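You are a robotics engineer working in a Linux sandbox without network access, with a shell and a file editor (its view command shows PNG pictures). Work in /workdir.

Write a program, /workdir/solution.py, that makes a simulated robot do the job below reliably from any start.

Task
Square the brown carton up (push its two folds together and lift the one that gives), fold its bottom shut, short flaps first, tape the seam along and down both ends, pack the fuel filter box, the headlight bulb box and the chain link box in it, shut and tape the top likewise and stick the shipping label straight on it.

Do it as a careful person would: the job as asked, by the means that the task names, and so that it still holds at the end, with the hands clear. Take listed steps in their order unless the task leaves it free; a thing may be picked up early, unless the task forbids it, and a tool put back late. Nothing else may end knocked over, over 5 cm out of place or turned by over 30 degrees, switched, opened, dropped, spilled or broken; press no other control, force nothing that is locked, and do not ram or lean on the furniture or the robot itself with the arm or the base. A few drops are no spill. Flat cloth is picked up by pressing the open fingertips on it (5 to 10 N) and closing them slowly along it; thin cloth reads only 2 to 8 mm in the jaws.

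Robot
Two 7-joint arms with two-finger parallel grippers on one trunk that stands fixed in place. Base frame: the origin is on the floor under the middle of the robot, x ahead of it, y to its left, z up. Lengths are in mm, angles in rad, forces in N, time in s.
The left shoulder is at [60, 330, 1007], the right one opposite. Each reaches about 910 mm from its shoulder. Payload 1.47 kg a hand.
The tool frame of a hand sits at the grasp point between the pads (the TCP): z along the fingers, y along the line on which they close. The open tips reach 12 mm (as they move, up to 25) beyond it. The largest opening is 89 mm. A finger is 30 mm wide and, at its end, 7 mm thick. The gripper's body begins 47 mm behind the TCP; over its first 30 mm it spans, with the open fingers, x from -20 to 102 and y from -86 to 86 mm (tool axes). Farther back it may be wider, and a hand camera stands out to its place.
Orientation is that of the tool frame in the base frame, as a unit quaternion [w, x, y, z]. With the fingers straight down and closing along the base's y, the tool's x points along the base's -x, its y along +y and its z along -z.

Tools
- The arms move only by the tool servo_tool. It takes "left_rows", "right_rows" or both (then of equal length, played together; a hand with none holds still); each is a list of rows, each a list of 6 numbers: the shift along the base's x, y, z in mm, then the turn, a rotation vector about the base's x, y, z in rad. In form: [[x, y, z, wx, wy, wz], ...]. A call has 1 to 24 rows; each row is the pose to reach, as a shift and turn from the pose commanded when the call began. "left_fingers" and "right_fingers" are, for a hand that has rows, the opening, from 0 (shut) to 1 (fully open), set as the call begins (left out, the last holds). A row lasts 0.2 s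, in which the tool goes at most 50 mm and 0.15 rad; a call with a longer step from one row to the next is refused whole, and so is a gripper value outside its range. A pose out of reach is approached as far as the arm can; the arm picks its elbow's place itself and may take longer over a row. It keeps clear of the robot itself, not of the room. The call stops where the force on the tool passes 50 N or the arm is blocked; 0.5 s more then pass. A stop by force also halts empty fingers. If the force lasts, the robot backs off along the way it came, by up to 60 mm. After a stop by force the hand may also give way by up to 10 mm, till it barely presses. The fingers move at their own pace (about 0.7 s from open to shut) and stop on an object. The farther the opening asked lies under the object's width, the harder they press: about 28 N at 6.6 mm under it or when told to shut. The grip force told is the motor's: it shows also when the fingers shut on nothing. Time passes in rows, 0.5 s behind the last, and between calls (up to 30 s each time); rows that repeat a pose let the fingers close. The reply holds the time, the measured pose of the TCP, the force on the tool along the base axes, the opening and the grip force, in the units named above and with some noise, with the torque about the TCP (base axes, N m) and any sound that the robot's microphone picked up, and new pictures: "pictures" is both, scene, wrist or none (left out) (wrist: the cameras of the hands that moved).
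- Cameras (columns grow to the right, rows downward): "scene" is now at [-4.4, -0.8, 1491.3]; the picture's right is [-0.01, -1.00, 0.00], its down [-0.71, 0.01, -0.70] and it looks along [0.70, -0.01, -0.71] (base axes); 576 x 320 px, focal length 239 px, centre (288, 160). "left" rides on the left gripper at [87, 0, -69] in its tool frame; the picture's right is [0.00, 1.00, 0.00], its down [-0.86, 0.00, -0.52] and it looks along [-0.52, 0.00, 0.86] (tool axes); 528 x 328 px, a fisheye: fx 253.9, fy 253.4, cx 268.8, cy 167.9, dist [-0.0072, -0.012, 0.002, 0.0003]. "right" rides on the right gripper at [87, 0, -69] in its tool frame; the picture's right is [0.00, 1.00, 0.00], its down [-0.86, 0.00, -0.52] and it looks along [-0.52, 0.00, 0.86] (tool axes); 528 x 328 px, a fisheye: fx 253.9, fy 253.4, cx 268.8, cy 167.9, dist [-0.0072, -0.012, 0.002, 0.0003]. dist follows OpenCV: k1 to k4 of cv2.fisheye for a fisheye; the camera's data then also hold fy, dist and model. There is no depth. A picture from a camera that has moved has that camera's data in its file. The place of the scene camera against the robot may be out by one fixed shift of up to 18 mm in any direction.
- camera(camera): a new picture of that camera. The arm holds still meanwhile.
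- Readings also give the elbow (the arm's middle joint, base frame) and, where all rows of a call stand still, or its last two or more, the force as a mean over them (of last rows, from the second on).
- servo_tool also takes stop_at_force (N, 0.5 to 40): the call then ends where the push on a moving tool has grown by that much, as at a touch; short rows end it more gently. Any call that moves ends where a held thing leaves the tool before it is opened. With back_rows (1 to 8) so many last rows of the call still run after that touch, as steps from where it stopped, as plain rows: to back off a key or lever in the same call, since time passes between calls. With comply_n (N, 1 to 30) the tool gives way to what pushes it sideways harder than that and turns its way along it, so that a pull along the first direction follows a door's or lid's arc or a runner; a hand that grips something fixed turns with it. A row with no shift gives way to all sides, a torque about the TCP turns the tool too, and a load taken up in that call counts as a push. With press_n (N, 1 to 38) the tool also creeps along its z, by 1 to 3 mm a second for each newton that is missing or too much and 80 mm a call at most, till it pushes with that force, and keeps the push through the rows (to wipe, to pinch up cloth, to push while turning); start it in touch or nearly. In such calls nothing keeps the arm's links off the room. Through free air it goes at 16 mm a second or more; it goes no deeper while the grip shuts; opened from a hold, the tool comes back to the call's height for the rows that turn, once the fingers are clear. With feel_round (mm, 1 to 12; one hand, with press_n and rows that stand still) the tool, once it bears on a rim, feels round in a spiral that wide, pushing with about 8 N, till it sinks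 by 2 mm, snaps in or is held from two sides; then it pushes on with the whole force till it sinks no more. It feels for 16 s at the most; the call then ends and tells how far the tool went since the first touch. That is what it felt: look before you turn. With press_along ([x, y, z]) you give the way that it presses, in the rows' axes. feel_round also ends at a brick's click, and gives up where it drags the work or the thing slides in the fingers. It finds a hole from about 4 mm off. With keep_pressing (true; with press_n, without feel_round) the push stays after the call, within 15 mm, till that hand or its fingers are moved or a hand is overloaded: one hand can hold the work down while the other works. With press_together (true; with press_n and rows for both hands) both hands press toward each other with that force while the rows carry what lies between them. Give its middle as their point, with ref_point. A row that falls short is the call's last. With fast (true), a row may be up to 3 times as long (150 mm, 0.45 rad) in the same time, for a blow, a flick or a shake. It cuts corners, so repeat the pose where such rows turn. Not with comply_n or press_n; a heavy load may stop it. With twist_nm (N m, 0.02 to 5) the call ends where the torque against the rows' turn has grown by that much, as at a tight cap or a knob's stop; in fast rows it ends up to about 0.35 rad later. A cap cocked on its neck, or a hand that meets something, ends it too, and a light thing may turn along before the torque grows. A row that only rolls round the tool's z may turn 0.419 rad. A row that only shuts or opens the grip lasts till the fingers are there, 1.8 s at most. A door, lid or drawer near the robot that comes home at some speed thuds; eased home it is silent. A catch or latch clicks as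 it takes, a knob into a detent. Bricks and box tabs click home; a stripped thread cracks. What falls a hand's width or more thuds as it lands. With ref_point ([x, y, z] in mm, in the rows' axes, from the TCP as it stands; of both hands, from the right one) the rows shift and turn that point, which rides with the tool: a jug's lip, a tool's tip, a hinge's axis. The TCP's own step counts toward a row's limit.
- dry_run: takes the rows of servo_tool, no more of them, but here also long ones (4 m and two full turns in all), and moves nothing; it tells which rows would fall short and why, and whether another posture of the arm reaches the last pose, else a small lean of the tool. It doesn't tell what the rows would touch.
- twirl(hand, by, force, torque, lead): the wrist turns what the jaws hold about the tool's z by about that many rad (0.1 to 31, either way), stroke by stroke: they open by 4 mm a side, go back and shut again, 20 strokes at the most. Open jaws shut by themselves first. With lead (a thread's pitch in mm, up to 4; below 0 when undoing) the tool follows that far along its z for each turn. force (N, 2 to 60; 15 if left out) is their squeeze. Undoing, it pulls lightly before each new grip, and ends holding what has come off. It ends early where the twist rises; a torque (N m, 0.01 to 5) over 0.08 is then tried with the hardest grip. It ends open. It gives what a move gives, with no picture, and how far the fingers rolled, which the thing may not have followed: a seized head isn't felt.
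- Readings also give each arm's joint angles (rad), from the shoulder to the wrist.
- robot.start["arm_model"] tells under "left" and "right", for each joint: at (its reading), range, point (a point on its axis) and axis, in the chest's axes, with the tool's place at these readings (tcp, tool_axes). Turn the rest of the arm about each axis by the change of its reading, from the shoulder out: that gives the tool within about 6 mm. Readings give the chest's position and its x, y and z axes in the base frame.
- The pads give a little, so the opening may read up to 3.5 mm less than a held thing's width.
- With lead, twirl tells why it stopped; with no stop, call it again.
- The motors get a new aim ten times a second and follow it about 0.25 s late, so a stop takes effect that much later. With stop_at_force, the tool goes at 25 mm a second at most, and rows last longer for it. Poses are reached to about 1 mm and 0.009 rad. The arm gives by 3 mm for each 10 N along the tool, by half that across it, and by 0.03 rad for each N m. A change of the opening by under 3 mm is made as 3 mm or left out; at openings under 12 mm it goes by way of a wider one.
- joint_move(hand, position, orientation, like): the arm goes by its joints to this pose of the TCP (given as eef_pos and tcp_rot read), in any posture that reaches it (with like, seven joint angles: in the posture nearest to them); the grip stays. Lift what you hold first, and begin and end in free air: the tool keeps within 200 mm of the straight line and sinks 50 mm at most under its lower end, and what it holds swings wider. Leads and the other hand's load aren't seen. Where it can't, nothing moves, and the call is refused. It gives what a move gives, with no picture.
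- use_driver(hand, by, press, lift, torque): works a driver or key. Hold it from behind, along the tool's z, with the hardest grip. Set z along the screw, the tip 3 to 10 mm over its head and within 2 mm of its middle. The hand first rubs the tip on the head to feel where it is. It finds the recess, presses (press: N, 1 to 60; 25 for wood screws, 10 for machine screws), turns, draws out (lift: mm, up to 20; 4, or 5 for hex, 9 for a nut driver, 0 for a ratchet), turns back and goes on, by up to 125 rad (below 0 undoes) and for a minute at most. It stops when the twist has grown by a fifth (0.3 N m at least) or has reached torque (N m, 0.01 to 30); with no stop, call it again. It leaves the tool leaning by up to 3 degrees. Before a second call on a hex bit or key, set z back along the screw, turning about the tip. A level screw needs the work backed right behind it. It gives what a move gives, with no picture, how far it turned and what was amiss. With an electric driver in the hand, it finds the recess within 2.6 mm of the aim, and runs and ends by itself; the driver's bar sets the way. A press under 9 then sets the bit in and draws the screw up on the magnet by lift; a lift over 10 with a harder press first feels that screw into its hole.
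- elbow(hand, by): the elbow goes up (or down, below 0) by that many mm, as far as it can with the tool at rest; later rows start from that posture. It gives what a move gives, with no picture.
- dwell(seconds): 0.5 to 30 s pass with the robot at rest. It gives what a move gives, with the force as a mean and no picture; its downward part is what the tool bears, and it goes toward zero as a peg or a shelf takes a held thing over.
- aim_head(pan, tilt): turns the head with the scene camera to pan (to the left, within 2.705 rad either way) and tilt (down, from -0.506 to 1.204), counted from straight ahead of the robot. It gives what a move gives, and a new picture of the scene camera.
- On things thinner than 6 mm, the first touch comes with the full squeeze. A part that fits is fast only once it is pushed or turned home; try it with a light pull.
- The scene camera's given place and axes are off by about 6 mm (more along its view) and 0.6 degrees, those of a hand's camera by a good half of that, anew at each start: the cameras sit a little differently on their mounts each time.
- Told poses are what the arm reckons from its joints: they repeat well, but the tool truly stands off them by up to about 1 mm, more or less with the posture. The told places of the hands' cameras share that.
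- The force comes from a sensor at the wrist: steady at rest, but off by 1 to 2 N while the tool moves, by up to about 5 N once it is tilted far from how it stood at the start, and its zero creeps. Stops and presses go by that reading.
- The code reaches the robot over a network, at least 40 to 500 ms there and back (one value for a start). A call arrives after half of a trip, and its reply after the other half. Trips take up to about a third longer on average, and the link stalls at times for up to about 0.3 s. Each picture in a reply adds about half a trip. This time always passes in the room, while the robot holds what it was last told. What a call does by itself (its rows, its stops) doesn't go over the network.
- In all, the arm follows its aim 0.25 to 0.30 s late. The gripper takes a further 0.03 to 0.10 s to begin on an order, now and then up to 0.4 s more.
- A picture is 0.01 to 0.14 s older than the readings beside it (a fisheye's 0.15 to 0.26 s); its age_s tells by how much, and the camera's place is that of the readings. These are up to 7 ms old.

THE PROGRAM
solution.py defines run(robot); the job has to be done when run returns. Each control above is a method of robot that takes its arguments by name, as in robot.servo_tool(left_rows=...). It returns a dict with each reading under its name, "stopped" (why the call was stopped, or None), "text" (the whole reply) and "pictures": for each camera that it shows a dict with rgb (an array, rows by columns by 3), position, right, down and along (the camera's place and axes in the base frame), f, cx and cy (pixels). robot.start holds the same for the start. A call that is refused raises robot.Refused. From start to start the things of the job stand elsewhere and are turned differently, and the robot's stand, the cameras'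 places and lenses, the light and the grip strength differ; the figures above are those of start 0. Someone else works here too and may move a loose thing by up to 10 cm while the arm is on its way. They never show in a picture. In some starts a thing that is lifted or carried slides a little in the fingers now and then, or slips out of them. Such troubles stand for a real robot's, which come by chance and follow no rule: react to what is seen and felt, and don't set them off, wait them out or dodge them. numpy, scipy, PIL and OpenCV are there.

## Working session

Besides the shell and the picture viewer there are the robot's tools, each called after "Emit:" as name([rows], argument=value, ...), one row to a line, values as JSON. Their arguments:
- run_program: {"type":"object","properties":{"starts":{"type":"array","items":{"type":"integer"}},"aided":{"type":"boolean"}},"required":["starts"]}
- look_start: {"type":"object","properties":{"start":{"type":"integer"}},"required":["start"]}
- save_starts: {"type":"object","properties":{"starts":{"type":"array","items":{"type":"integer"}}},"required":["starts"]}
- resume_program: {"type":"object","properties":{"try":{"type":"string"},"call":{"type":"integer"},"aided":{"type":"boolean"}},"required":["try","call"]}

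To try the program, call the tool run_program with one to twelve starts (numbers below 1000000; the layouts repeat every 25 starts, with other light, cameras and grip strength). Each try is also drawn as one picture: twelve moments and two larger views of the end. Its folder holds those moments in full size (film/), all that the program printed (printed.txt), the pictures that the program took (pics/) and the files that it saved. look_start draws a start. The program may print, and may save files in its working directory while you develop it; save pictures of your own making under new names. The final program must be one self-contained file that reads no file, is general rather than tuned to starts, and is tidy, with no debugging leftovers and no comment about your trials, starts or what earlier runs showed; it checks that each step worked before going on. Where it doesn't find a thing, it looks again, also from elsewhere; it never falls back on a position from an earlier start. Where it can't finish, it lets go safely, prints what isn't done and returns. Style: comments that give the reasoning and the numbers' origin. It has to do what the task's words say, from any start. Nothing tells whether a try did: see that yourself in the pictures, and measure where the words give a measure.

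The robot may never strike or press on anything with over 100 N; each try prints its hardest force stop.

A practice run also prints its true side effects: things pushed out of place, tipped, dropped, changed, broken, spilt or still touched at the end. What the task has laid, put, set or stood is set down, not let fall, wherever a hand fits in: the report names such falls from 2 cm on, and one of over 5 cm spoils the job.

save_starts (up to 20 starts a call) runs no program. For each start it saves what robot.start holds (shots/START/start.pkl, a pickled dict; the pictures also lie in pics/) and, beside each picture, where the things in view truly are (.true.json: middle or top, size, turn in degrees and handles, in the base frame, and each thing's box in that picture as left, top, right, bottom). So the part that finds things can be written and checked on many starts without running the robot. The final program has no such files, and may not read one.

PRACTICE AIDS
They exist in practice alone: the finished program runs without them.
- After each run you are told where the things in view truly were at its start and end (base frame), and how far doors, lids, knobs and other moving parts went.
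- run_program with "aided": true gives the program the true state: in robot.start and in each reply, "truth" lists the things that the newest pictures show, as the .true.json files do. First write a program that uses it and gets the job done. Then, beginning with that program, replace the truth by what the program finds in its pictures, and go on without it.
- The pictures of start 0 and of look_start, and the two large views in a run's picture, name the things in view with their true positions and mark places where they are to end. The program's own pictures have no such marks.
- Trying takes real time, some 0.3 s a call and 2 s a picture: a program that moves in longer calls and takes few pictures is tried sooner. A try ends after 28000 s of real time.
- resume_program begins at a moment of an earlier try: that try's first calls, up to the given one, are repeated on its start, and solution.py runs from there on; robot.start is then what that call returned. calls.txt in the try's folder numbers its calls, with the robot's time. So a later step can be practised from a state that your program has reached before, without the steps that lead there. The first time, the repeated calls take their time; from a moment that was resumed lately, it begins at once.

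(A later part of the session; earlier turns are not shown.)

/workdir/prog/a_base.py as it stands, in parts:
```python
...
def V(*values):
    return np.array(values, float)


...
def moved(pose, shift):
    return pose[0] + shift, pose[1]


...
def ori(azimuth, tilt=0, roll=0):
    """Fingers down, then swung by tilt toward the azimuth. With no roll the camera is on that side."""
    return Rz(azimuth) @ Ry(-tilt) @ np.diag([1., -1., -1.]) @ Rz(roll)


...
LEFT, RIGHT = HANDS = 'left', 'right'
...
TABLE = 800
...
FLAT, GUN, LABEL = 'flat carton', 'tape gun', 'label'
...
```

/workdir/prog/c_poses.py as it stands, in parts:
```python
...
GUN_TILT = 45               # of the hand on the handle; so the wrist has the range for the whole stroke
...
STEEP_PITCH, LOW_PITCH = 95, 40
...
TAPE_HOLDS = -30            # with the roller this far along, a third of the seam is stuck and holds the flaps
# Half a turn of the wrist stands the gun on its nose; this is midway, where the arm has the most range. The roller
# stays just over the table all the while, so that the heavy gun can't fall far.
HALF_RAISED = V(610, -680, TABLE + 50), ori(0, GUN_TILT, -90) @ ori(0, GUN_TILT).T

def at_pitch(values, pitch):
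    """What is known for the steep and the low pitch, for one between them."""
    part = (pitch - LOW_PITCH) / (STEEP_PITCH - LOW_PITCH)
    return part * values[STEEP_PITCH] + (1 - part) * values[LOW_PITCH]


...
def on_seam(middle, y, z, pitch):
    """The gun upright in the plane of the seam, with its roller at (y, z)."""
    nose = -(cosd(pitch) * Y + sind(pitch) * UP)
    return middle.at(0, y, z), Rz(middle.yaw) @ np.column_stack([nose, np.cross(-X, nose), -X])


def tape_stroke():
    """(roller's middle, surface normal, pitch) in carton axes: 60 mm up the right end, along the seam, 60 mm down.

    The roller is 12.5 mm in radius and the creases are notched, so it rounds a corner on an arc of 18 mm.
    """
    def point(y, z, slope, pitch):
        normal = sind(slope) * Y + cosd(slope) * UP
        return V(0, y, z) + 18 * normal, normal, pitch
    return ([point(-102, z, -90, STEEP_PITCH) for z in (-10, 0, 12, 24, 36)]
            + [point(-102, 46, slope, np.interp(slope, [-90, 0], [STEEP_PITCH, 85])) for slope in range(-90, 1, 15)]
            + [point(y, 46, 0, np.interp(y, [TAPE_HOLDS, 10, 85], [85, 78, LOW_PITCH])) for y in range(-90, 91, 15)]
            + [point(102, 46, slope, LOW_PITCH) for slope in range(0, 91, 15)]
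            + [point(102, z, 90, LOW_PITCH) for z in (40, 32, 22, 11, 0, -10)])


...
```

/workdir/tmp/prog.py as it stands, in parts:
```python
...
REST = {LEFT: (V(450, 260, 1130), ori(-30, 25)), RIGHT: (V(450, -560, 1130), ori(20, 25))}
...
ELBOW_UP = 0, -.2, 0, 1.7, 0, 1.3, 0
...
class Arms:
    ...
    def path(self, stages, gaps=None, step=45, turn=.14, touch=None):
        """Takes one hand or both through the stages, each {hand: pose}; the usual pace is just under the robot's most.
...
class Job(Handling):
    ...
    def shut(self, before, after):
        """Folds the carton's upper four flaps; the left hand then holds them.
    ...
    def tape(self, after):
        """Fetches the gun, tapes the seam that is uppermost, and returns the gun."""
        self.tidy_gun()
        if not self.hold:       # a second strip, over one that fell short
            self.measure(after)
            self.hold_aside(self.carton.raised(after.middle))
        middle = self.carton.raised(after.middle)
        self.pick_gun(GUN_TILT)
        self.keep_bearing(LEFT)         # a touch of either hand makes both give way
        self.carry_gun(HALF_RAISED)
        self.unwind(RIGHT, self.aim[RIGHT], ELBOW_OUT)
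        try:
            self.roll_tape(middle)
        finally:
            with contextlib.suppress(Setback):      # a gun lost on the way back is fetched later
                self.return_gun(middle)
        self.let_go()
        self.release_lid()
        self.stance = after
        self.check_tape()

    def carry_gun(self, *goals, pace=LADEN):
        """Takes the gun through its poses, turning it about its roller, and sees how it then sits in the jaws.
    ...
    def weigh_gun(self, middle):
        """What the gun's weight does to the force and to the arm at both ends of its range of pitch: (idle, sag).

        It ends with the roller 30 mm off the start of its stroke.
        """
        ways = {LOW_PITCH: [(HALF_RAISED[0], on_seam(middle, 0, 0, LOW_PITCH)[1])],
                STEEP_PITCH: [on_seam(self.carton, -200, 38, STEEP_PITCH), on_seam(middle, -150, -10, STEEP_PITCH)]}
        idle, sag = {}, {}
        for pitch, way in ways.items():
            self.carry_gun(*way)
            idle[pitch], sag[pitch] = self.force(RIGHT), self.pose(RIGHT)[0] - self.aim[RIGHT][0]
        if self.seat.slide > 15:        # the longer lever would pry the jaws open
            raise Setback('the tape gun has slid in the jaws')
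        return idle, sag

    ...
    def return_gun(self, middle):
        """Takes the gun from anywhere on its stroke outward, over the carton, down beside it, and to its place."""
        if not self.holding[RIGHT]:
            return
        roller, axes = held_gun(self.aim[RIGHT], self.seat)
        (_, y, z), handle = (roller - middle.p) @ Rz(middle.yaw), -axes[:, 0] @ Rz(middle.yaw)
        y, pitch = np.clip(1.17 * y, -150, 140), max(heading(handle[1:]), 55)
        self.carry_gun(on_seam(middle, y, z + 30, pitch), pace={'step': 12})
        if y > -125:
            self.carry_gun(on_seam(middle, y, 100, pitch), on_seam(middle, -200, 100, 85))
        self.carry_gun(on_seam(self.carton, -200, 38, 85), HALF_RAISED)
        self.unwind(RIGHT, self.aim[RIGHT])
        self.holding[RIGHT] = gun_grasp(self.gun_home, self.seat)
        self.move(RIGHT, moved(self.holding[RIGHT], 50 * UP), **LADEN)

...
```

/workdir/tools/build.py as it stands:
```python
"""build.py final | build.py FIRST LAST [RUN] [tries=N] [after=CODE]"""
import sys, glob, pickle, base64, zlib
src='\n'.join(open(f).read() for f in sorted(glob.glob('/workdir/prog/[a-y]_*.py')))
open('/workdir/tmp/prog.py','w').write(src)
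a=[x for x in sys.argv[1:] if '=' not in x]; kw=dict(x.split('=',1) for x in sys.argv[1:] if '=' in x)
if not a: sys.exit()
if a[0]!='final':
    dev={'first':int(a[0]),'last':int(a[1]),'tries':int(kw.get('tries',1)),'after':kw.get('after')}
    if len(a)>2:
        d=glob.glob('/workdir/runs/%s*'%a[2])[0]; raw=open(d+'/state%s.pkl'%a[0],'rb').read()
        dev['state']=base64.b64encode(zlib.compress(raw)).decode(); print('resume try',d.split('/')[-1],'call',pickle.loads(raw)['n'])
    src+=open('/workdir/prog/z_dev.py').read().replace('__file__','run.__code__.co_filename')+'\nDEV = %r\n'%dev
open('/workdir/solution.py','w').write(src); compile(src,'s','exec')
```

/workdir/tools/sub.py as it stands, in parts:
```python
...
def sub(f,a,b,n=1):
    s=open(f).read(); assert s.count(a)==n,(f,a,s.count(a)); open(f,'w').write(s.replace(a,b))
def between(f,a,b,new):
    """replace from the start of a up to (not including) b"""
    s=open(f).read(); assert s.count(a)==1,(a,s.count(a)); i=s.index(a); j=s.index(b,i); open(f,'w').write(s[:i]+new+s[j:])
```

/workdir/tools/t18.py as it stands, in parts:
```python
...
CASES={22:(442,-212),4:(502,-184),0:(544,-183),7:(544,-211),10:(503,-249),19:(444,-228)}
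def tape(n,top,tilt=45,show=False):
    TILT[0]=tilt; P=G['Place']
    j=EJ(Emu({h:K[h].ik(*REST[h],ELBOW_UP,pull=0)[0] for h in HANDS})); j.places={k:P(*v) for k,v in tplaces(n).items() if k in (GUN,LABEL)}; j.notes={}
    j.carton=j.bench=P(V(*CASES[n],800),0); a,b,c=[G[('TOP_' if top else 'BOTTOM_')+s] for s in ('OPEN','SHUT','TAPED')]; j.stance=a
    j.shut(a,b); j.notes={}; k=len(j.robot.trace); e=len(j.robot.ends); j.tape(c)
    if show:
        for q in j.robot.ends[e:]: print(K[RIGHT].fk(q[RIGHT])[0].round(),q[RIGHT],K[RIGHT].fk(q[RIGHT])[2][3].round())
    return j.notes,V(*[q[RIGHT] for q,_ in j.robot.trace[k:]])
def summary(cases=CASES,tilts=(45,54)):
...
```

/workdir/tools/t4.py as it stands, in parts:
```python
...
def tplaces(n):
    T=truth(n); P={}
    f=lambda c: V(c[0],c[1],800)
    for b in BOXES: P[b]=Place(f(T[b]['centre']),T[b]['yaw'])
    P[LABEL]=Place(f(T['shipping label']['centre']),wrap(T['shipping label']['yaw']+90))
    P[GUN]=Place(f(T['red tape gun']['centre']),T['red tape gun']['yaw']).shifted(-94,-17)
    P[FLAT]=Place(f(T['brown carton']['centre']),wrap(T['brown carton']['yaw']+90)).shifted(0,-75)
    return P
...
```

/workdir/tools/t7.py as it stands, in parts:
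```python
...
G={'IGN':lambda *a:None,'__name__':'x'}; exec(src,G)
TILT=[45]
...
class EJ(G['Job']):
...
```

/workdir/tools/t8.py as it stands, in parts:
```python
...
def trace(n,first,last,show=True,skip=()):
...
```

```bash
cd /workdir; cat prog/b_vision.py prog/z_dev.py; cat tools/t18.py; cat tools/all.sh; cat tools/gunrel.py
```

```text
# ================================================================ seeing
#
# There is no depth, but every top face has a known height. So a hand camera's picture is laid on the level plane
# at that height, and a thing's outline and colours are matched to it in millimetres.

def project(pic, points):
    """Pixel places of points of the room in a fisheye picture."""
    d = np.float32(points - pic['position'])
    x, y, z = (d @ np.float32(pic[axis]) for axis in ('right', 'down', 'along'))
    r = np.hypot(x, y) + 1e-6
    t = np.arctan2(r, z)
    s = t * np.polyval(np.float32([*pic['dist'][::-1], 1]), t * t) / r
    return np.float32(np.stack([pic['cx'] - .5 + pic['f'] * s * x, pic['cy'] - .5 + pic['fy'] * s * y], -1))


def log_tones(rgb):
    """Log green, and the logs of red and of blue over green, which shade leaves alone."""
    r, g, b = np.log(np.float32(rgb) + 12).transpose(2, 0, 1)       # 12 quiets the grain in the dark
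    return np.dstack([g, r - g, b - g])


def colour_cast(pic, usual):
    """By how much a camera tints a view whose prevailing (red, blue) tones are known."""
    seen = np.median(log_tones(pic['rgb'][:220, 60:-60]), (0, 1))   # above the fingers, within the fisheye's circle
    return np.float32([0, *np.clip(seen[1:] - usual, -.1, .1)])


def tones(pic, points):
    """The picture at a grid of points, without its camera's cast."""
    if 'tones' not in pic:
        pic['tones'] = log_tones(pic['rgb']) - pic['cast']
    return cv2.remap(pic['tones'], project(pic, points), None, cv2.INTER_LINEAR, borderMode=cv2.BORDER_REPLICATE)


def overhead(pic, centre, yaw, half, px):
    """The picture laid on the level plane through centre, px mm to a pixel, with its first axis along yaw."""
    xs, ys = (np.arange(-round(h / px), round(h / px) + 1) * px for h in half)
    points = centre + xs[:, None, None] * Rz(yaw)[:, 0] + ys[None, :, None] * Rz(yaw)[:, 1]
    return tones(pic, points), points


def ramp(value, none, full):
    return np.clip((value - none) / (full - none), 0, 1)


# How much a pixel looks like each stuff. Besides wood and card, the usual (red, blue) tones are yellow (.25, -.80),
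# blue (-.16, .15), green (-.16, -.35), red (.75, -.17) and white (.06, -.10); the ramps lie between these.
WOOD, CARD = (.29, -.50), (.30, -.43)
COLOURS = {
    'yellow': lambda g, r, b: ramp(b, -.60, -.70) * ramp(r, .40, .33) * ramp(r, 0, .1) * ramp(g, 3.8, 4.1),
    'blue': lambda g, r, b: ramp(b - r, .12, .22) * ramp(b, -.05, .03) * ramp(g, 3.6, 3.9),
    'green': lambda g, r, b: ramp(r, 0, -.08) * ramp(b, -.12, -.22) * ramp(g, 3.6, 3.9),
    'red': lambda g, r, b: ramp(r + b, .15, .28) * ramp(r, .35, .45),
    'white': lambda g, r, b: ramp(g, 4.95, 5.15) * ramp(b - r, -.35, -.25),
    'dark': lambda g, r, b: ramp(g, 4.7, 4.4) * ramp(abs(r) + abs(b), .3, .2),
    'card': lambda g, r, b: ramp(abs(b - CARD[1]), .12, .06) * ramp(abs(r - CARD[0]), .14, .08) * ramp(g, 3.9, 4.2),
    'wood': lambda g, r, b: ramp(abs(b - WOOD[1]), .20, .15) * ramp(abs(r - WOOD[0]), .16, .12) * ramp(g, 4.3, 4.5),
}

# A model is a list of marks: level lines or patches, given in the thing's axes at a height z over the table,
# where a picture should show an 'edge', a dark 'line' or one of the colours.
Mark = namedtuple('Mark', 'kind z x0 x1 y0 y1 weight', defaults=[1])


def outline(z, x0, x1, y0, y1):
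    """A rectangle's two ends, then its two sides."""
    return [Mark('edge', z, x, x, y0, y1) for x in (x0, x1)] + [Mark('edge', z, x0, x1, y, y) for y in (y0, y1)]


def panel(colour, z, x0, x1, y0, y1):
    return outline(z, x0, x1, y0, y1) + [Mark(colour, z, x0, x1, y0, y1, 2)]


def box_models(box):
    """A box as it should lie, then on its side after a fall, each with its dark band (27 % of a face) to either side.

    The band's ends tell the top face from the plain end faces.
    """
    x, models = box.length / 2, []
    for (y, z), side in itertools.product(((box.width / 2, box.height), (box.height / 2, box.width)), (-1, 1)):
        band, rest = (sorted((.46 * side * y, s * side * y)) for s in (1, -1))
        models.append(outline(z, -x, x, -y, y)[2:] + outline(z, -x, x, *band)[:2]
                      + [Mark('dark', z, end - 3, end + 3, *band, .5) for end in (3 - x, x - 3)]
                      + [Mark(box.colour, z, -x, x, *rest, 2)])
    return models


def label_model(height):
    return panel('white', height, -57, 57, -38, 38)


# The two slots between the flaps lie 30 mm left of the middle when the bottom flaps face the robot.
FLAT_MODEL = [Mark('card', 11, -115, 115, -170, 170, 2)] + [mark for s in (-1, 1) for mark in (
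    Mark('edge', 11, s * 123, s * 123, -177, 27), Mark('edge', 11, s * 119.5, s * 119.5, 33, 177, .7),
    Mark('edge', 11, -118, 118, s * 176 - 1, s * 176 - 1), Mark('line', 11, s * 84 - 34, s * 84 + 34, 30, 30, 1.5))]

# The gun's red handle, and the red hub of its roll.
GUN_MODEL = [Mark('red', 40, -58, 66, -9, 9, 2), Mark('red', 55, 104, 156, 2, 54, 2),
             Mark('edge', 40, -58, -58, -8, 8, .5), *outline(40, -55, 66, -11, 11)[2:],
             *(Mark('edge', 55, 130 + r, 130 + r, 21, 33, .5) for r in (-38, 38)),
             *(Mark('edge', 55, 124, 136, 27 + r, 27 + r, .5) for r in (-38, 38))]

# For each loose thing: its models, and the least score that counts as seen (about 80 % of a clear view's).
MODELS = {FLAT: ([FLAT_MODEL], .55), GUN: ([GUN_MODEL], .72), LABEL: ([label_model(LABEL_HEIGHT)], .7),
          **{name: (box_models(box), .6) for name, box in BOXES.items()}}

# The squared carton's top face, with heights from that face: the cut edges of four upright flaps; the part of two
# shut flaps and their seam that the left hand leaves free; and a shut end with the 48 mm tape along it.
RIM_MODEL = outline(-1, -76.75, 76.75, -100, 100)[:2] + outline(-5, -70, 70, -106.75, 106.75)[2:]
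LID_MODEL = [*outline(0, -FLAP, FLAP, -100, 20)[:2], Mark('line', 0, 0, 0, -100, 20),
             Mark('edge', -5, -70, 70, -106, -106), Mark('card', 0, -70, 70, -100, 20)]
TAPED_MODEL = outline(-1, -FLAP, FLAP, -HALF_L, HALF_L) + outline(0, -24, 24, -107, 107)[2:]

# How the carton stands as the job goes on: the heights of its middle and top, its model and least score,
# and from how far above and aside it is looked at.
Stance = namedtuple('Stance', 'name middle top model least distance aside', defaults=[0])
TUBE = Stance('squared up', LYING, 2 * LYING, panel('card', 0, -RIM, RIM, -HALF_L, HALF_L), .65, 300)
BOTTOM_OPEN = Stance('standing bottom up', RIM, 2 * RIM, RIM_MODEL, .64, 230)
BOTTOM_SHUT = Stance('with its bottom shut', RIM, RIM + LID, LID_MODEL, .58, 260, -90)
BOTTOM_TAPED = Stance('with its bottom taped', RIM, RIM + LID, TAPED_MODEL, .52, 260)
ON_SIDE = Stance('on its side', LYING, 2 * LYING, panel('card', 0, -RIM, LID, -HALF_L, HALF_L), .68, 260)
TOP_OPEN = Stance('standing open', LID, LID + RIM, RIM_MODEL, .64, 230)
TOP_SHUT = Stance('with its top shut', LID, 2 * LID, LID_MODEL, .58, 260, -90)
TOP_TAPED = Stance('with its top taped', LID, 2 * LID, TAPED_MODEL, .52, 260)


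def response(image, kind, axis, px):
    """From 0 to 1, how well each pixel shows a colour, or an edge or dark line met along the axis."""
    if kind in COLOURS:
        return COLOURS[kind](*image.transpose(2, 0, 1))
    size = [round(3 / px) | 1] * 2
    size[axis] = round(14 / px) | 1             # smoothing over 14 mm along a line takes out grain and print
    smooth = cv2.blur(image if kind == 'edge' else image[..., 0], tuple(size))
    step = max(1, round((2 if kind == 'edge' else 5) / px))
    before, after = np.roll(smooth, step, axis), np.roll(smooth, -step, axis)
    if kind == 'edge':
        contrast = np.sqrt((after - before) ** 2 @ np.float32([1, 4, 4]))
    else:
        contrast = np.maximum(np.minimum(before, after) - smooth, 0)
    return contrast / (contrast + .12)          # saturates, so that one strong edge can't outvote the rest


def sweep(pic, model, centre, reach, yaws, px):
    """The best (score, place) of a model on a grid within reach of centre; a score is the marks' mean response."""
    half = [max(abs(v) for mark in model for v in mark[i:i + 2]) + reach + 8 + 3 * px for i in (2, 4)]
    n, total = round(reach / px), sum(mark.weight for mark in model)
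    best = -1, None
    for yaw in yaws:
        planes, sums, score = {}, {}, 0
        for kind, z, x0, x1, y0, y1, weight in model:
            if z not in planes:
                planes[z] = overhead(pic, centre + z * UP, yaw, half, px)[0]
            axis = int(x0 != x1)
            if (kind, z, axis) not in sums:
                sums[kind, z, axis] = cv2.integral(response(planes[z], kind, axis, px))
            ci, cj = (size // 2 - n for size in planes[z].shape[:2])
            i0, i1 = ci + round(x0 / px), ci + round(x1 / px) + 1
            j0, j1 = cj + round(y0 / px), cj + round(y1 / px) + 1
            a, b, c, d = (sums[kind, z, axis][i:i + 2 * n + 1, j:j + 2 * n + 1] for i in (i0, i1) for j in (j0, j1))
            score = score + (a - b - c + d) * (weight / total / (i1 - i0) / (j1 - j0))
        i, j = np.unravel_index(np.argmax(score), score.shape)
        if score[i, j] > best[0]:
            best = score[i, j], Place(centre, yaw).shifted((i - n) * px, (j - n) * px)
    return best


def match(pic, model, guess, reach, spread):
    """The best (score, place) within reach (mm) and spread (degrees) of a guess, from coarse to fine."""
    size = max(abs(v) for mark in model for v in mark[2:6])
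    for px in (3, 1.5, .75) if size > 80 else (2, 1, .5):
        step = math.degrees(px / size) * (2 if px >= 2 else 1)      # moves the model's rim by a pixel or two
        count = math.ceil(spread / step)
        score, guess = sweep(pic, model, guess.p, reach, guess.yaw + step * np.arange(-count, count + 1), px)
        reach, spread = 2 * px, step
    return score, Place(guess.p, wrap(guess.yaw))


def spot_near(pic, name, guess, reach=14, spread=6, allowance=0):
    """The place of a thing near a guess, or None. The allowance lowers the score asked of a partly hidden thing."""
    models, least = MODELS[name]
    for group in filter(None, (models[:2], models[2:])):    # a box counts as fallen only if it doesn't fit upright
        score, place = max((match(pic, model, guess, reach, spread) for model in group), key=lambda fit: fit[0])
        if score > least - allowance:
            return place
    return None


def spot(pic, name, near, reach):
    """The place of a thing within reach of a point, however it is turned, or None."""
    if name in (FLAT, GUN):
        return spot_near(pic, name, Place(near, 0), reach, 180)
    patch = MODELS[name][0][0][-1]      # the rest have a colour of their own: begin where that is densest
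    image, points = overhead(pic, near + patch.z * UP, 0, (reach, reach), 3)
    density = cv2.GaussianBlur(response(image, patch.kind, 0, 3), (0, 0), (patch.y1 - patch.y0) / 5)
    return spot_near(pic, name, Place(points.reshape(-1, 3)[np.argmax(density)] - patch.z * UP, 0), 36, 90)


def colour_area(pic, colour, place, half):
    """How many square mm of a level rectangle show a colour."""
    return 4 * np.sum(response(overhead(pic, *place, half, 2)[0], colour, 0, 2) > .5)


def table_edges(pic, centre):
    """The x of the table's near edge and the y of its left one, or of as much as is seen of it."""
    image, points = overhead(pic, centre, 0, (330, 420), 3)
    wood = response(image, 'wood', 0, 3)
    i, j = (size // 2 for size in wood.shape)
    rows = wood[:i, j - 50:j + 50].mean(1)
    near = np.argmax(np.cumsum(.3 - rows))      # where the rows change from mostly floor to mostly table
    columns = wood[near + 10:near + 90, j:].mean(0)
    return points[near + 1, 0, 0], points[0, j + np.argmax(np.cumsum(columns - .5)), 1]


def taped(pic, middle, y, z):
    """Whether there is tape on the carton's middle line at (y, z); it is redder than the card by 0.2 or more."""
    def redness(xs):
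        return np.median(tones(pic, V([middle.at(x, y, z) for x in xs])) @ V(0, 1, -1))
    return redness(range(-14, 15, 2)) - redness([s * x for s in (-1, 1) for x in range(40, 66, 3)]) > .12


def gun_seat(pic, pose):
    """How the gun sits in a hand: the seat that lays the outline of its red parts best on the picture."""
    normals = [V(cosd(angle), sind(angle), 0) for angle in range(60, 301, 10)]      # the hub's far rim is out of view
    rim = [(HUB + HUB_RADIUS * normal, normal) for normal in normals]
    rim += [(V(68, y, 39), X) for y in range(-8, 9, 2)]                             # the handle's front end
    rim += [(V(x, side * GUN_HANDLE / 2, 38), side * Y) for x in (56, 60, 64) for side in (-1, 1)]
    points = V(*(point + out * normal - GUN_GRIP for point, normal in rim for out in (-2.5, -1, 1, 2.5)))
    seats = [Seat(slide, tilt) for slide in range(-10, 100) for tilt in range(40, 66)]
    scores = []
    for play in (-2, 0, 2):     # sideways in the jaws
        placed = V(*((points + V(seat.slide, play, 0)) @ ori(0, seat.tilt) for seat in seats)) @ pose[1].T + pose[0]
        scores.append(response(tones(pic, placed), 'red', 0, 1) @ np.tile([1, 1, -1, -1], len(rim)))
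    return seats[np.argmax(np.max(scores, 0))]


def mount_error(pics):
    """How far a hand camera sits off its told place (tool axes), from where it sees the open fingertips."""
    camera = dict(pics[0], position=CAMERA, **CAMERA_AXES)
    # The dark fingers stay put while the table passes behind them, so each pixel's brightest value outlines them.
    image = np.float32(np.minimum(np.max([pic['rgb'][..., 0] for pic in pics], 0), 150))
    corner = np.zeros((41, 81), np.float32)     # dark within the outer side and the tip; 4 pixels to a mm
    corner[15:20, :38], corner[21:26, :38] = -1 / 190, 1 / 190
    corner[:18, 35:40] -= 1 / 90
    corner[:18, 41:46] += 1 / 90
    ys, zs = np.arange(35, 70, .25), np.arange(-12, 32, .25)
    A, b = np.zeros((3, 3)), np.zeros(3)        # least squares: the shift that brings both rays onto the true corners
    for side in (-1, 1):
        points = EDGE * X + side * ys[:, None, None] * Y + zs[None, :, None] * UP
        face = cv2.remap(image, project(camera, points), None, cv2.INTER_LINEAR)
        fit = cv2.matchTemplate(face, corner, cv2.TM_CCORR)
        i, j = np.unravel_index(np.argmax(fit), fit.shape)
        ray = unit(points[i + 20, j + 40] - CAMERA)
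        across = np.eye(3) - np.outer(ray, ray)
        A += across
        b += across @ (V(EDGE, side * (OPEN / 2 + FINGER), 11) - CAMERA)
    error = np.linalg.solve(A, b)
    return error if norm(error) < 15 else np.zeros(3)      # more than that is no mount error but a bad fit



# ================================================================ DEV HARNESS
import pickle, base64, sys, traceback, time, zlib
np.set_printoptions(precision=1, suppress=True, linewidth=250)
_log = open('log.txt', 'w')
def log(*a): print(*a, file=_log, flush=True)
def _f(v, n=0): return ','.join('%.*f' % (n, x) for x in v)
class Spy:
    def __init__(s, robot, n): s.r = robot; s.start = robot.start; s.Refused = robot.Refused; s.n = n; s.last = dict(robot.start); s.job = None; s.recs = []
    def __getattr__(s, name):
        def f(**kw):
            fr = sys._getframe(1); chain = []
            while fr:
                if fr.f_code.co_name not in ('call', 'path', 'move', 'shift', '<lambda>', 'run', '<module>') and fr.f_code.co_filename == __file__: chain.append('%s:%d' % (fr.f_code.co_name, fr.f_lineno))
                fr = fr.f_back
            chain += ['dev:0'] * 2
            try: rep = getattr(s.r, name)(**kw)
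            finally: s.n += 1
            s.last.update(rep); d = s.last
            T = {t['name'].replace('brown carton ', ''): t for t in rep.get('truth') or []}
            o = ' '.join('%s%.0f' % (''.join(w[0] for w in n.split()), t['now']) for n, t in sorted(T.items()) if abs(t.get('now', 0)) > 1.5 and n not in ('back wall', 'right wall'))
            c = T.get('brown carton')
            if c: o += ' C %s y%.0f t%.0f' % (_f(c['centre']), c['yaw'], c['tilt'])
            if chain[0].startswith(('put_in', 'lower', 'release', 'park', 'take', 'carry')) or chain[1].startswith(('put_in', 'lower', 'release', 'park')): o += ''.join(' %s %s y%.0f t%.0f' % (n[:2], _f(T[n]['centre']), T[n]['yaw'], T[n]['tilt']) for n in BOXES if n in T and norm(V(*T[n]['centre'])[:2] - d['left_eef_pos'][:2]) < 70)
            hands = [h for h in HANDS if h + '_rows' in kw or kw.get('hand') == h or kw.get('camera') == h]
            txt = ''
            for h in HANDS:
                F = V(*d[h + '_force'])
                if h in hands: txt += ' %s[%s|F %s|g%.0f]' % (h[0].upper(), _f(d[h + '_eef_pos']), _f(F, 1), d[h + '_finger_gap'])
                elif norm(F) > 4: txt += ' %s[F %s]' % (h[0], _f(F))
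                q = V(*d[h + '_joint angles'])
                if h in hands and (abs(q[[0, 2, 4, 6]]).max() > 2.95 or q[5] < -1.55 or q[3] > 2.75): txt += ' !q ' + _f(q, 1)
                if h + '_rows' in kw and not rep['stopped']:
                    e = norm(V(*d[h + '_eef_pos']) - s.job.aim[h][0] - kw[h + '_rows'][-1][:3])
                    if e > 6 + norm(F): txt += ' !short %.0f q %s' % (e, _f(q, 1))
            st = rep.get('stopped')
            if o == getattr(s, 'o', None): o = ''
            else: s.o = o
            dull = chain[0].split(':')[0] in ('wait', 'picture', 'travel', 'unwind') and '!' not in txt and not st and not rep.get('heard') and all(norm(d[h + '_force']) < 6 for h in hands)
            who = [c for c in chain if c.split(':')[0] not in ('wait', 'picture', 'travel', 'look', 'grip', 'rest')][0]
            log('.' if dull else '', s.n, who, chain[0][:4] if chain[0] != who else '', txt, o, 'heard ' + str(rep['heard']) if rep.get('heard') else '', ('touch' if 'as was asked' in st else '!STOP ' + st[:150]) if st else '')
            s.recs.append((s.n, chain, {k: v for k, v in d.items() if k not in ('pictures', 'truth', 'arm_model')}, T))
            if name == 'camera': pickle.dump((rep['pictures'][kw['camera']], T, s.recs[-1][2], dict(s.job.mount)), open('p%03d.pkl' % s.n, 'wb'))
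            s.T = T
            return rep
        return f
_match = match
def match(pic, model, guess, reach, spread):
    score, place = _match(pic, model, guess, reach, spread)
    name = next((n for n, m in MODELS.items() if any(x is model for x in m[0])), None) or next((s.name for s in (TUBE, TOP_OPEN, TOP_SHUT, TOP_TAPED, ON_SIDE) if s.model is model), '?') + ' z%.0f' % (guess.p[2] - TABLE)
    log('.' if reach > 300 else '', '# match', name, '%.2f' % score, _f(place.p[:2], 1), '%.1f' % place.yaw, 'moved', _f((place.p - guess.p)[:2], 1))
    return score, place
_taped = taped
def taped(pic, middle, y, z):
    f = lambda xs: np.median(tones(pic, V([middle.at(x, y, z) for x in xs])) @ V(0, 1, -1))
    print('%.2f' % (f(range(-14, 15, 2)) - f([s * x for s in (-1, 1) for x in range(40, 66, 3)])), file=_log, end=' tape\n' if z == 18 else ' ')
    return _taped(pic, middle, y, z)
_area = colour_area
def colour_area(pic, colour, *a):
    v = _area(pic, colour, *a); print(colour, v, file=_log, end=' area\n' if colour in ('green', 'white') else ' '); return v
def snap(job, hand, p, R):
    job.travel({hand: (p, R)}, job.over()); job.picture(hand)
def run(robot):
    state = pickle.loads(zlib.decompress(base64.b64decode(DEV['state']))) if DEV.get('state') else None
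    spy = Spy(robot, state['n'] if state else 0); job = spy.job = Job(spy)
    def unpack(v):
        if isinstance(v, dict): return {k: unpack(x) for k, x in v.items()}
        if isinstance(v, str) and v.startswith('Stance '): return next(s for s in globals().values() if isinstance(s, Stance) and s.name == v[7:])
        return Place(v[1], v[2]) if isinstance(v, tuple) and len(v) == 3 and isinstance(v[0], str) and v[0] == 'Place' else v
    def pack(v):
        if isinstance(v, dict): return {k: pack(x) for k, x in v.items()}
        if isinstance(v, Stance): return 'Stance ' + v.name
        return ('Place', v.p, v.yaw) if isinstance(v, Place) else v
    if state: job.__dict__.update(unpack(state['job']))
    try:
        for i, (name, step, *args) in enumerate(job.steps()):
            if i < DEV['first']: continue
            pickle.dump({'n': spy.n, 'job': pack({k: v for k, v in job.__dict__.items() if k not in ('robot', 'readings', 'first_pics')})}, open('state%d.pkl' % i, 'wb'))
            if i > DEV['last']: log('== END before', i, 'call', spy.n); break
            log('== STEP', i, name, 'call', spy.n, '%.0fs' % spy.last['clock'])
            for attempt in range(DEV['tries']):
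                try: step(*args); break
                except (Setback, robot.Refused) as why:
                    log('!! SETBACK', name, why); print('SETBACK', name, str(why)[:100])
                    spy.camera(camera='scene')
                    if DEV['tries'] > 1: job.let_go()
            else: return
        if DEV.get('after'): exec(DEV['after'], globals(), {'job': job, 'spy': spy})
    except Exception:
        log(traceback.format_exc()); print('EXC', traceback.format_exc()[-300:])
    finally:
        if DEV['last'] < 13: spy.camera(camera='scene'); robot.aim_head(pan=2.6, tilt=0)
        pickle.dump(spy.recs, open('recs.pkl', 'wb'))
"""taping alone on the stand-in"""
from t7 import *
np.set_printoptions(precision=2,suppress=True,linewidth=200)
CASES={22:(442,-212),4:(502,-184),0:(544,-183),7:(544,-211),10:(503,-249),19:(444,-228)}
def tape(n,top,tilt=45,show=False):
    TILT[0]=tilt; P=G['Place']
    j=EJ(Emu({h:K[h].ik(*REST[h],ELBOW_UP,pull=0)[0] for h in HANDS})); j.places={k:P(*v) for k,v in tplaces(n).items() if k in (GUN,LABEL)}; j.notes={}
    j.carton=j.bench=P(V(*CASES[n],800),0); a,b,c=[G[('TOP_' if top else 'BOTTOM_')+s] for s in ('OPEN','SHUT','TAPED')]; j.stance=a
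    j.shut(a,b); j.notes={}; k=len(j.robot.trace); e=len(j.robot.ends); j.tape(c)
    if show:
        for q in j.robot.ends[e:]: print(K[RIGHT].fk(q[RIGHT])[0].round(),q[RIGHT],K[RIGHT].fk(q[RIGHT])[2][3].round())
    return j.notes,V(*[q[RIGHT] for q,_ in j.robot.trace[k:]])
def summary(cases=CASES,tilts=(45,54)):
    W={}; qs=[]
    for n in cases:
        for top in (0,1):
            for t in tilts:
                notes,q=tape(n,top,t); qs.append(q)
                for (who,what),v in notes.items():
                    if v[0]<W.get(what,(99,))[0]: W[what]=round(float(v[0]),2),who,n,top,t
    q=np.vstack(qs); return W,q.min(0),q.max(0)
if __name__=='__main__': print(*summary(),sep='\n')
#!/bin/bash
cd /workdir; python3 tools/build.py; cd tools; for i in 0 1; do python3 t7.py $(seq $i 2 24) > ../tmp/o$i.txt & done; wait; cat ../tmp/o[01].txt | python3 -c "
import sys,re
o=[]
for l in sys.stdin:
    m=re.match(r'((?:P:\w+ )*)(\d+) (.*)',l); p,n,r=m.groups()
    keep=[x[:34].strip() for x in r.strip().split('; ') if '!!' in x or 'ERR' in x or re.search(r'link -|hand -|arms -(9|1\d|2\d)|J\d 0.0',x)]
    if keep: o.append((int(n),p,keep[:4]))
for x in sorted(o): print(*x)
"
"""gunrel.py RUN..: the gun's true handle point and bbox centre in the axes that the program believes it has"""
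from vt import *
for run in sys.argv[1:]:
  for d in sorted(glob.glob('/workdir/runs/%s*'%run)):
    last=None; print(d[-8:])
    for n,c,r,T in pickle.load(open(d+'/recs.pkl','rb')):
        g=T.get('red tape gun')
        if not(r['right_gripper_force']>12 and r['right_finger_gap']>15): last=None; continue
        if not g: continue
        w,x,y,z=r['right_tcp_rot']; R=Rotation.from_quat([x,y,z,w]).as_matrix()@ori(0,45).T; p=V(*r['right_eef_pos'])
        h=R.T@(V(*g['handles'][0])-p)+GUN_GRIP; ce=R.T@(V(*g['centre'])-p)+GUN_GRIP
        if last is None or norm(h-last[0])>4 or norm(ce-last[1])>5:
            print('  ',n,c[0].split(':')[0],'%.0fN'%r['right_gripper_force'],'handle',h.round(),'centre',ce.round(),'tilt',g['tilt'],'gap',r['right_finger_gap'],'tq',r['right_ft_torque']); last=h,ce
```

```bash
cd /workdir/tools; cat sub.py; cat t7.py | head -150; cat seat.py
```

```text
P='/workdir/prog/'
A,B,C,D,W,J,Z=[P+n for n in ('a_base.py','b_vision.py','d_arms.py','c_poses.py','e_work.py','f_job.py','z_dev.py')]
def sub(f,a,b,n=1):
    s=open(f).read(); assert s.count(a)==n,(f,a,s.count(a)); open(f,'w').write(s.replace(a,b))
def between(f,a,b,new):
    """replace from the start of a up to (not including) b"""
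    s=open(f).read(); assert s.count(a)==1,(a,s.count(a)); i=s.index(a); j=s.index(b,i); open(f,'w').write(s[:i]+new+s[j:])
"""whole job on the kinematic stand-in"""
import emu, re, sys
from emu import *
from t4 import tplaces
np.set_printoptions(precision=1,suppress=True,linewidth=200)
src=open('/workdir/tmp/prog.py').read()
src=re.sub(r"raise Setback\((?!'there is no room|f'the fingers have no)","IGN(",src).replace('error[:] +=','error[:] += 0 *').replace('if 2.5 < push < 8','if 1')
G={'IGN':lambda *a:None,'__name__':'x'}; exec(src,G)
TILT=[45]
G.update(gun_seat=lambda *a:G['Seat'](0,TILT[0]),spot_near=lambda *a,**k:None,colour_area=lambda *a:9999,match=lambda p,m,g,*a:(1,g))
E=pickle.load(open('/workdir/tmp/edges.pkl','rb'))
ARMS=[20]
class EJ(G['Job']):
    def picture(s,h): return None
    def park(s,name,k): print('P:'+name[:4],end=' '); super().park(name,k)
    def locate(s,name):
        hand,d=(RIGHT,370) if name in (FLAT,GUN) else (LEFT,320)
        s.look(hand,s.places[name].p,d); return s.places[name]
    def measure(s,*st):
        if st[0] is not s.stance and len(st)==1 and s.bench: s.carton=s.bench
        s.stance=st[0]
        if not s.hold: s.rest(LEFT)
        s.look(RIGHT,s.carton.at(0,s.stance.aside,s.stance.top),s.stance.distance)
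    def reach_down(s,hand,name,pose): s.move(hand,pose)
    def confirm(s,*a): pass
    def keep_bearing(s,h): pass
    def contents(s):
        s.measure(G['TOP_OPEN']); a,b,c=BOXES
        return {G['SLOTS'][0]:[n for n in (a,c) if n not in s.places],G['SLOTS'][1]:[n for n in (b,) if n not in s.places]}
    def close_in(s,hand,name,grasp,hover): s.travel({hand:moved(grasp(),hover*UP)},s.over())
    def bear(s,hand,pose,*a): s.move(hand,pose); return 0
    def check_tape(s,*a): pass
    def check_label(s,*a): pass
    def check_hold(s,*a): pass
    def check_packed(s,*a): pass
    def lay_out(s):
        for i in range(20):
            flat=s.places[FLAT]; (t,needed),end,angle=s.plan_flat(flat)
            if s.clear_away(needed): continue
            if norm(t.p-flat.p)>5: s.places[FLAT]=t
            elif angle: s.places[FLAT]=G['swung'](flat,end,angle)
            else: s.rest(LEFT); s.locate(FLAT); return flat
    def shift(s,hand,by,**k): return super().shift(hand,by*(20/36 if k.get('touch') else 1),**k)
    def call(s,c,**k):
        n=len(s.robot.trace); r=super().call(c,**k); fr=sys._getframe(1)
        while fr.f_code.co_name in ('path','move','shift','travel','look','grip','bear'): fr=fr.f_back
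        who='%s:%d'%(fr.f_code.co_name,fr.f_lineno); blocks=s.others('')
        for q,err in s.robot.trace[n:]:
            pts={}; hp={}
            if err>5 and not who.startswith('rest'): s.note(who,'ERR',-err,' '.join('%s%s'%(h[0],q[h]) for h in HANDS if h+'_rows' in k))
            for h in HANDS:
                p,R,P,A=K[h].fk(q[h]); z=R[:,2]
                pts[h]=np.vstack([np.linspace(P[3],P[5],8),P[5]+A[5]*15,P[5]-A[5]*15,np.linspace(p-247*z,p-175*z,3)])
                hp[h]=np.vstack([pts[h],p+R@CAMERA,np.linspace(p-175*z,p-70*z,4)])
                if h+'_rows' not in k: continue
                m=np.minimum(q[h]-K[h].rng[:,0],K[h].rng[:,1]-q[h])
                if m.min()<.3 and not who.startswith('rest'): s.note(who,h[0]+'J%d'%(m.argmin()+1),m.min())
                c=min(clearance(pts[h],blocks),pts[h][:,2].min()-800)-45
                if who.startswith(('pick_label','level_left','close_in','pick_gun','tape','return_gun','carry_gun','check_tape','locate','measure','put_back')):
                    c2=clearance(hand_points((p,R),30),s.others(LABEL if 'label' in who else GUN))
                    if c2<15: s.note(who,h[0]+'hand',c2-15)
                if c<12 and not who.startswith(('lower','release','put_in','rest')): s.note(who,h[0]+'link',c)
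            D=norm(hp[LEFT][:,None]-hp[RIGHT][None],axis=2); c=D.min()-90
            if c<ARMS[0]: s.note(who,'arms',c,'%d,%d'%np.unravel_index(D.argmin(),D.shape))
        return r
    def note(s,who,what,v,extra=''):
        if v<s.notes.get((who,what),(99,))[0]: s.notes[who,what]=v,extra
def sim(n,last=99,skip=()):
    q={h:K[h].ik(*REST[h],ELBOW_UP,pull=0)[0] for h in HANDS}
    j=EJ(Emu(q)); j.places={k:G['Place'](*v) for k,v in tplaces(n).items()}; j.near_edge,j.left_edge=E[n]; out=[]
    for i,(name,step,*args) in enumerate(j.steps()):
        if not i or i>last or i in skip: continue
        j.notes={}
        try: step(*args)
        except G['Setback'] as e: out.append('%d !!%s'%(i,e)); break
        out+=['%d:%s %s %.2g %s'%(i,*k,*v) for k,v in j.notes.items()]
    return out,j
def plan(n):
    o,j=sim(n,5,(3,4)); print(n,j.bench.p[:2],'; '.join(o)) if j.bench else print(n,o)
if __name__=='__main__':
    for n in map(int,sys.argv[1:]) if sys.argv[1:] else range(25): print(n,'; '.join(sim(n)[0]))
from vt import *
HUB=V(130,27,55); 
def gun_seat(pic,pose,rad=37.5,hub=HUB,slides=np.arange(-16,100,1.),droops=np.arange(-6,20,.5)):
    rim=V(*[(cosd(a),sind(a),0) for a in range(0,360,10)])
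    seats=list(itertools.product(slides,droops,(-3,-2,-1,0,1,2,3)))
    red=[response(tones(pic,V(*[(hub+r*rim+(s,a,0)-GUN_GRIP)@ori(0,45+t)@pose[1].T+pose[0] for s,t,a in seats])),'red',0,1).mean(1) for r in (rad-3,rad-1,rad+1,rad+3)]
    sc=(red[0]+red[1]-red[2]-red[3])/2; i=np.argmax(sc); return sc[i],seats[i]
def pose_of(r):
    w,x,y,z=r['right_tcp_rot']; return V(*r['right_eef_pos']),Rotation.from_quat([x,y,z,w]).as_matrix()
if __name__=='__main__':
  for d in sorted(glob.glob('/workdir/runs/056*'))[:8]:
    o=[]; run=d.split('/')[-1]
    for n,c,r,T in pickle.load(open(d+'/recs.pkl','rb')):
        g=T.get('red tape gun')
        if c[0].startswith('picture') and g and r['right_gripper_force']>12 and r['right_finger_gap']>15 and len(o)<2:
            p,R=pose_of(r); s,seat=gun_seat(lp(run,n)[0],(p,R),slides=np.arange(-8,8,1.))
            o.append('%d true %s est %.2f %s'%(n,((R@ori(0,45).T).T@(V(*g['centre'])-p)+GUN_GRIP-(93.5,17,29)).round(),s,V(*seat)))
    print(run,'; '.join(o))
```

```bash
cd /workdir/tools; cat > /tmp/e.py <<'EOF'
import sys; sys.path.insert(0,'/workdir/tools')
from sub import *
between(D,"# Half a turn of the wrist stands the gun","def at_pitch",'''

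''')
sub(D,"def tape_stroke():",'''def half_raised(carton):
    """Half a turn of the wrist stands the gun on its nose; this is midway, where the arm has the most range.

    The roller stays just over the table all the while, so that the heavy gun can't fall far.
    """
    return V(630, carton.p[1] - 200, TABLE + 50), ori(0, GUN_TILT, -90) @ ori(0, GUN_TILT).T


def tape_stroke():''')
sub(J,"self.carry_gun(HALF_RAISED)","self.carry_gun(half_raised(self.carton))")
sub(J,"[(HALF_RAISED[0], on_seam(middle, 0, 0, LOW_PITCH)[1])]","[moved(on_seam(self.carton, -400, 50, LOW_PITCH), 80 * X)]")
sub(J,"85), HALF_RAISED)","85), half_raised(self.carton))")
EOF
python3 /tmp/e.py; sed -n '/^TAPE_HOLDS/,/^def gun_grasp/p' ../prog/c_poses.py; cd ..; python3 tools/build.py; cd tools; time python3 t18.py
```

```text
TAPE_HOLDS = -30            # with the roller this far along, a third of the seam is stuck and holds the flaps


def at_pitch(values, pitch):
    """What is known for the steep and the low pitch, for one between them."""
    part = (pitch - LOW_PITCH) / (STEEP_PITCH - LOW_PITCH)
    return part * values[STEEP_PITCH] + (1 - part) * values[LOW_PITCH]


def gun_grasp(gun, seat):
{'rJ7': (0.05, 'carry_gun:1459', 19, 1, 54), 'arms': (5.65, 'hold_aside:1420', 19, 1, 45), 'ERR': (-16.98, 'carry_gun:1459', 7, 1, 54)}
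[-2.29 -1.22 -2.48  1.03 -2.04 -0.66 -3.  ]
[ 1.75  0.7   1.77  2.78  2.    1.83 -0.01]
real	0m24.097s
user	0m24.231s
sys	0m0.040s
```

```bash
cd /workdir/tools; cat > t19.py <<'EOF'
from t18 import *
def one(n,top,tilt):
    TILT[0]=tilt; P=G['Place']
    j=EJ(Emu({h:K[h].ik(*REST[h],ELBOW_UP,pull=0)[0] for h in HANDS})); j.places={k:P(*v) for k,v in tplaces(n).items() if k in (GUN,LABEL)}; j.notes={}
    j.carton=j.bench=P(V(*CASES[n],800),0); a,b,c=[G[('TOP_' if top else 'BOTTOM_')+s] for s in ('OPEN','SHUT','TAPED')]; j.stance=a
    j.shut(a,b); j.notes={}
    old=j.carry_gun
    def cg(*a,**k):
        k0=len(j.robot.trace); old(*a,**k); tr=j.robot.trace[k0:]; q=tr[-1][0][RIGHT]
        print(' ',K[RIGHT].fk(q)[0].round(),q,'J7min %.2f J4max %.2f err %.0f'%(min(t[0][RIGHT][6] for t in tr),max(t[0][RIGHT][3] for t in tr),max(t[1] for t in tr)),'elb',K[RIGHT].fk(q)[2][3].round())
    j.carry_gun=cg; j.tape(c)
if __name__=='__main__':
    for a in sys.argv[1:]: print(a); one(*map(int,a.split(',')))
EOF
python3 t19.py 19,1,54 7,1,54 4,0,45
```

```text
19,1,54
  [ 504. -568.  929.] [ 0.81 -0.36 -1.27  2.52  0.88  0.07 -3.  ] J7min -3.00 J4max 2.52 err 12 elb [  34. -429. 1287.]
  [ 520. -495. 1004.] [ 0.78 -0.52 -0.88  2.54 -1.77  0.87 -2.37] J7min -2.37 J4max 2.54 err 0 elb [   6. -440. 1278.]
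  [ 440. -428. 1039.] [ 0.72 -1.16 -0.87  2.61 -0.93  0.91 -2.74] J7min -2.86 J4max 2.61 err 0 elb [-105. -529. 1154.]
  [ 440.  -18. 1057.] [ 0.99  0.04  0.05  1.91 -0.84  1.41 -2.05] J7min -2.05 J4max 1.99 err 0 elb [  93. -274. 1297.]
  [ 440. -443. 1155.] [ 0.78 -1.06 -0.64  2.32 -0.83  1.18 -2.82] J7min -2.82 J4max 2.37 err 0 elb [ -85. -517. 1188.]
  [ 504. -568.  929.] [ 0.9  -0.92 -1.58  2.45 -0.81  0.3  -1.82] J7min -2.80 J4max 2.61 err 0 elb [ -45. -546. 1183.]
7,1,54
  [ 504. -551.  929.] [ 0.77 -0.36 -1.2   2.55  0.92  0.04 -3.  ] J7min -3.00 J4max 2.55 err 17 elb [  33. -425. 1288.]
  [ 620. -478. 1004.] [ 1.54 -0.19 -1.61  2.2  -1.65  0.73 -2.33] J7min -2.33 J4max 2.47 err 0 elb [ 111. -389. 1294.]
  [ 540. -411. 1039.] [ 1.07 -0.89 -1.1   2.36 -1.    0.76 -2.63] J7min -2.75 J4max 2.36 err 0 elb [  -1. -539. 1210.]
  [ 540.   -1. 1057.] [ 1.34  0.31 -0.53  1.64 -0.72  1.25 -2.26] J7min -2.26 J4max 1.73 err 0 elb [ 116. -207. 1272.]
  [ 540. -426. 1155.] [ 1.1  -0.84 -0.88  2.1  -0.93  1.09 -2.73] J7min -2.73 J4max 2.12 err 0 elb [   8. -523. 1228.]
  [ 504. -551.  929.] [ 0.9  -0.94 -1.57  2.47 -0.91  0.3  -1.71] J7min -2.70 J4max 2.47 err 0 elb [ -47. -547. 1180.]
4,0,45
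  [ 504. -524.  929.] [ 0.74 -0.36 -1.09  2.59  0.98 -0.01 -3.  ] J7min -3.00 J4max 2.59 err 2 elb [  31. -419. 1290.]
  [ 578. -451. 1004.] [ 0.94 -0.32 -1.01  2.42 -1.91  0.71 -2.15] J7min -2.15 J4max 2.52 err 0 elb [  57. -409. 1294.]
  [ 498. -384. 1111.] [ 0.88 -1.01 -0.81  2.47 -0.99  0.79 -2.55] J7min -2.61 J4max 2.57 err 0 elb [ -56. -531. 1193.]
  [ 498.   26. 1129.] [ 1.13  0.16 -0.11  1.64 -0.95  1.39 -2.17] J7min -2.17 J4max 1.74 err 0 elb [ 108. -243. 1288.]
  [ 498. -399. 1227.] [ 0.93 -0.9  -0.63  2.15 -0.88  1.07 -2.71] J7min -2.71 J4max 2.16 err 0 elb [ -37. -512. 1222.]
  [ 504. -524.  929.] [ 0.86 -0.58 -1.54  2.57 -1.1   0.02 -1.33] J7min -2.69 J4max 2.60 err 0 elb [  -4. -484. 1254.]
```

```bash
cd /workdir/tools; cat > t20.py <<'EOF'
from t18 import *
from multiprocessing import Pool
def f(a):
    az,tilt,roll,x,dy=a
    G['half_raised']=lambda c:(V(x,c.p[1]-dy,850),ori(az,tilt,roll)@ori(0,45).T)
    W,lo,hi=summary((22,7,4),(45,54)); return a,W,lo[[4,6]],hi[[3,4]]
if __name__=='__main__':
    with Pool(2) as p:
        for r in p.imap(f,[eval(a) for a in sys.argv[1:]]): print(*r)
EOF
nproc; time python3 t20.py 0,20,-90,600,200 0,20,-70,630,200 0,0,-90,540,200 0,10,-80,600,220 30,30,-60,600,200 -30,25,-110,600,240
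```

```text
2
(0, 20, -90, 600, 200) {'rJ7': (0.24, 'carry_gun:1459', 7, 0, 54), 'arms': (5.87, 'hold_aside:1420', 22, 1, 45)} [-2.   -2.81] [2.77 2.25]
(0, 20, -70, 630, 200) {'rJ7': (0.23, 'carry_gun:1459', 7, 0, 54), 'arms': (5.87, 'hold_aside:1420', 22, 1, 45)} [-1.99 -2.82] [2.77 2.24]
(0, 0, -90, 540, 200) {'rJ7': (0.24, 'carry_gun:1459', 7, 0, 54), 'arms': (5.87, 'hold_aside:1420', 22, 1, 45)} [-2.   -2.82] [2.77 2.25]
(0, 10, -80, 600, 220) {'rJ7': (0.05, 'roll_to:1489', 7, 1, 45), 'arms': (5.87, 'hold_aside:1420', 22, 1, 45), 'ERR': (-103.39, 'carry_gun:1459', 7, 1, 45), 'rJ3': (0.05, 'roll_to:1489', 7, 1, 45), 'rJ1': (0.05, 'carry_gun:1459', 7, 1, 45)} [-2. -3.] [2.77 2.25]
(30, 30, -60, 600, 200) {'rJ7': (0.25, 'return_gun:1524', 22, 1, 54), 'arms': (5.87, 'hold_aside:1420', 22, 1, 45)} [-2.   -2.81] [2.77 2.24]
(-30, 25, -110, 600, 240) {'rJ7': (0.05, 'carry_gun:1459', 7, 1, 54), 'arms': (5.87, 'hold_aside:1420', 22, 1, 45), 'ERR': (-171.72, 'roll_to:1489', 7, 1, 54), 'rJ3': (0.05, 'roll_to:1489', 7, 1, 54), 'rJ1': (0.05, 'carry_gun:1459', 7, 1, 54)} [-1.98 -3.  ] [2.78 2.24]
real	0m51.852s
user	1m35.396s
sys	0m0.076s
```

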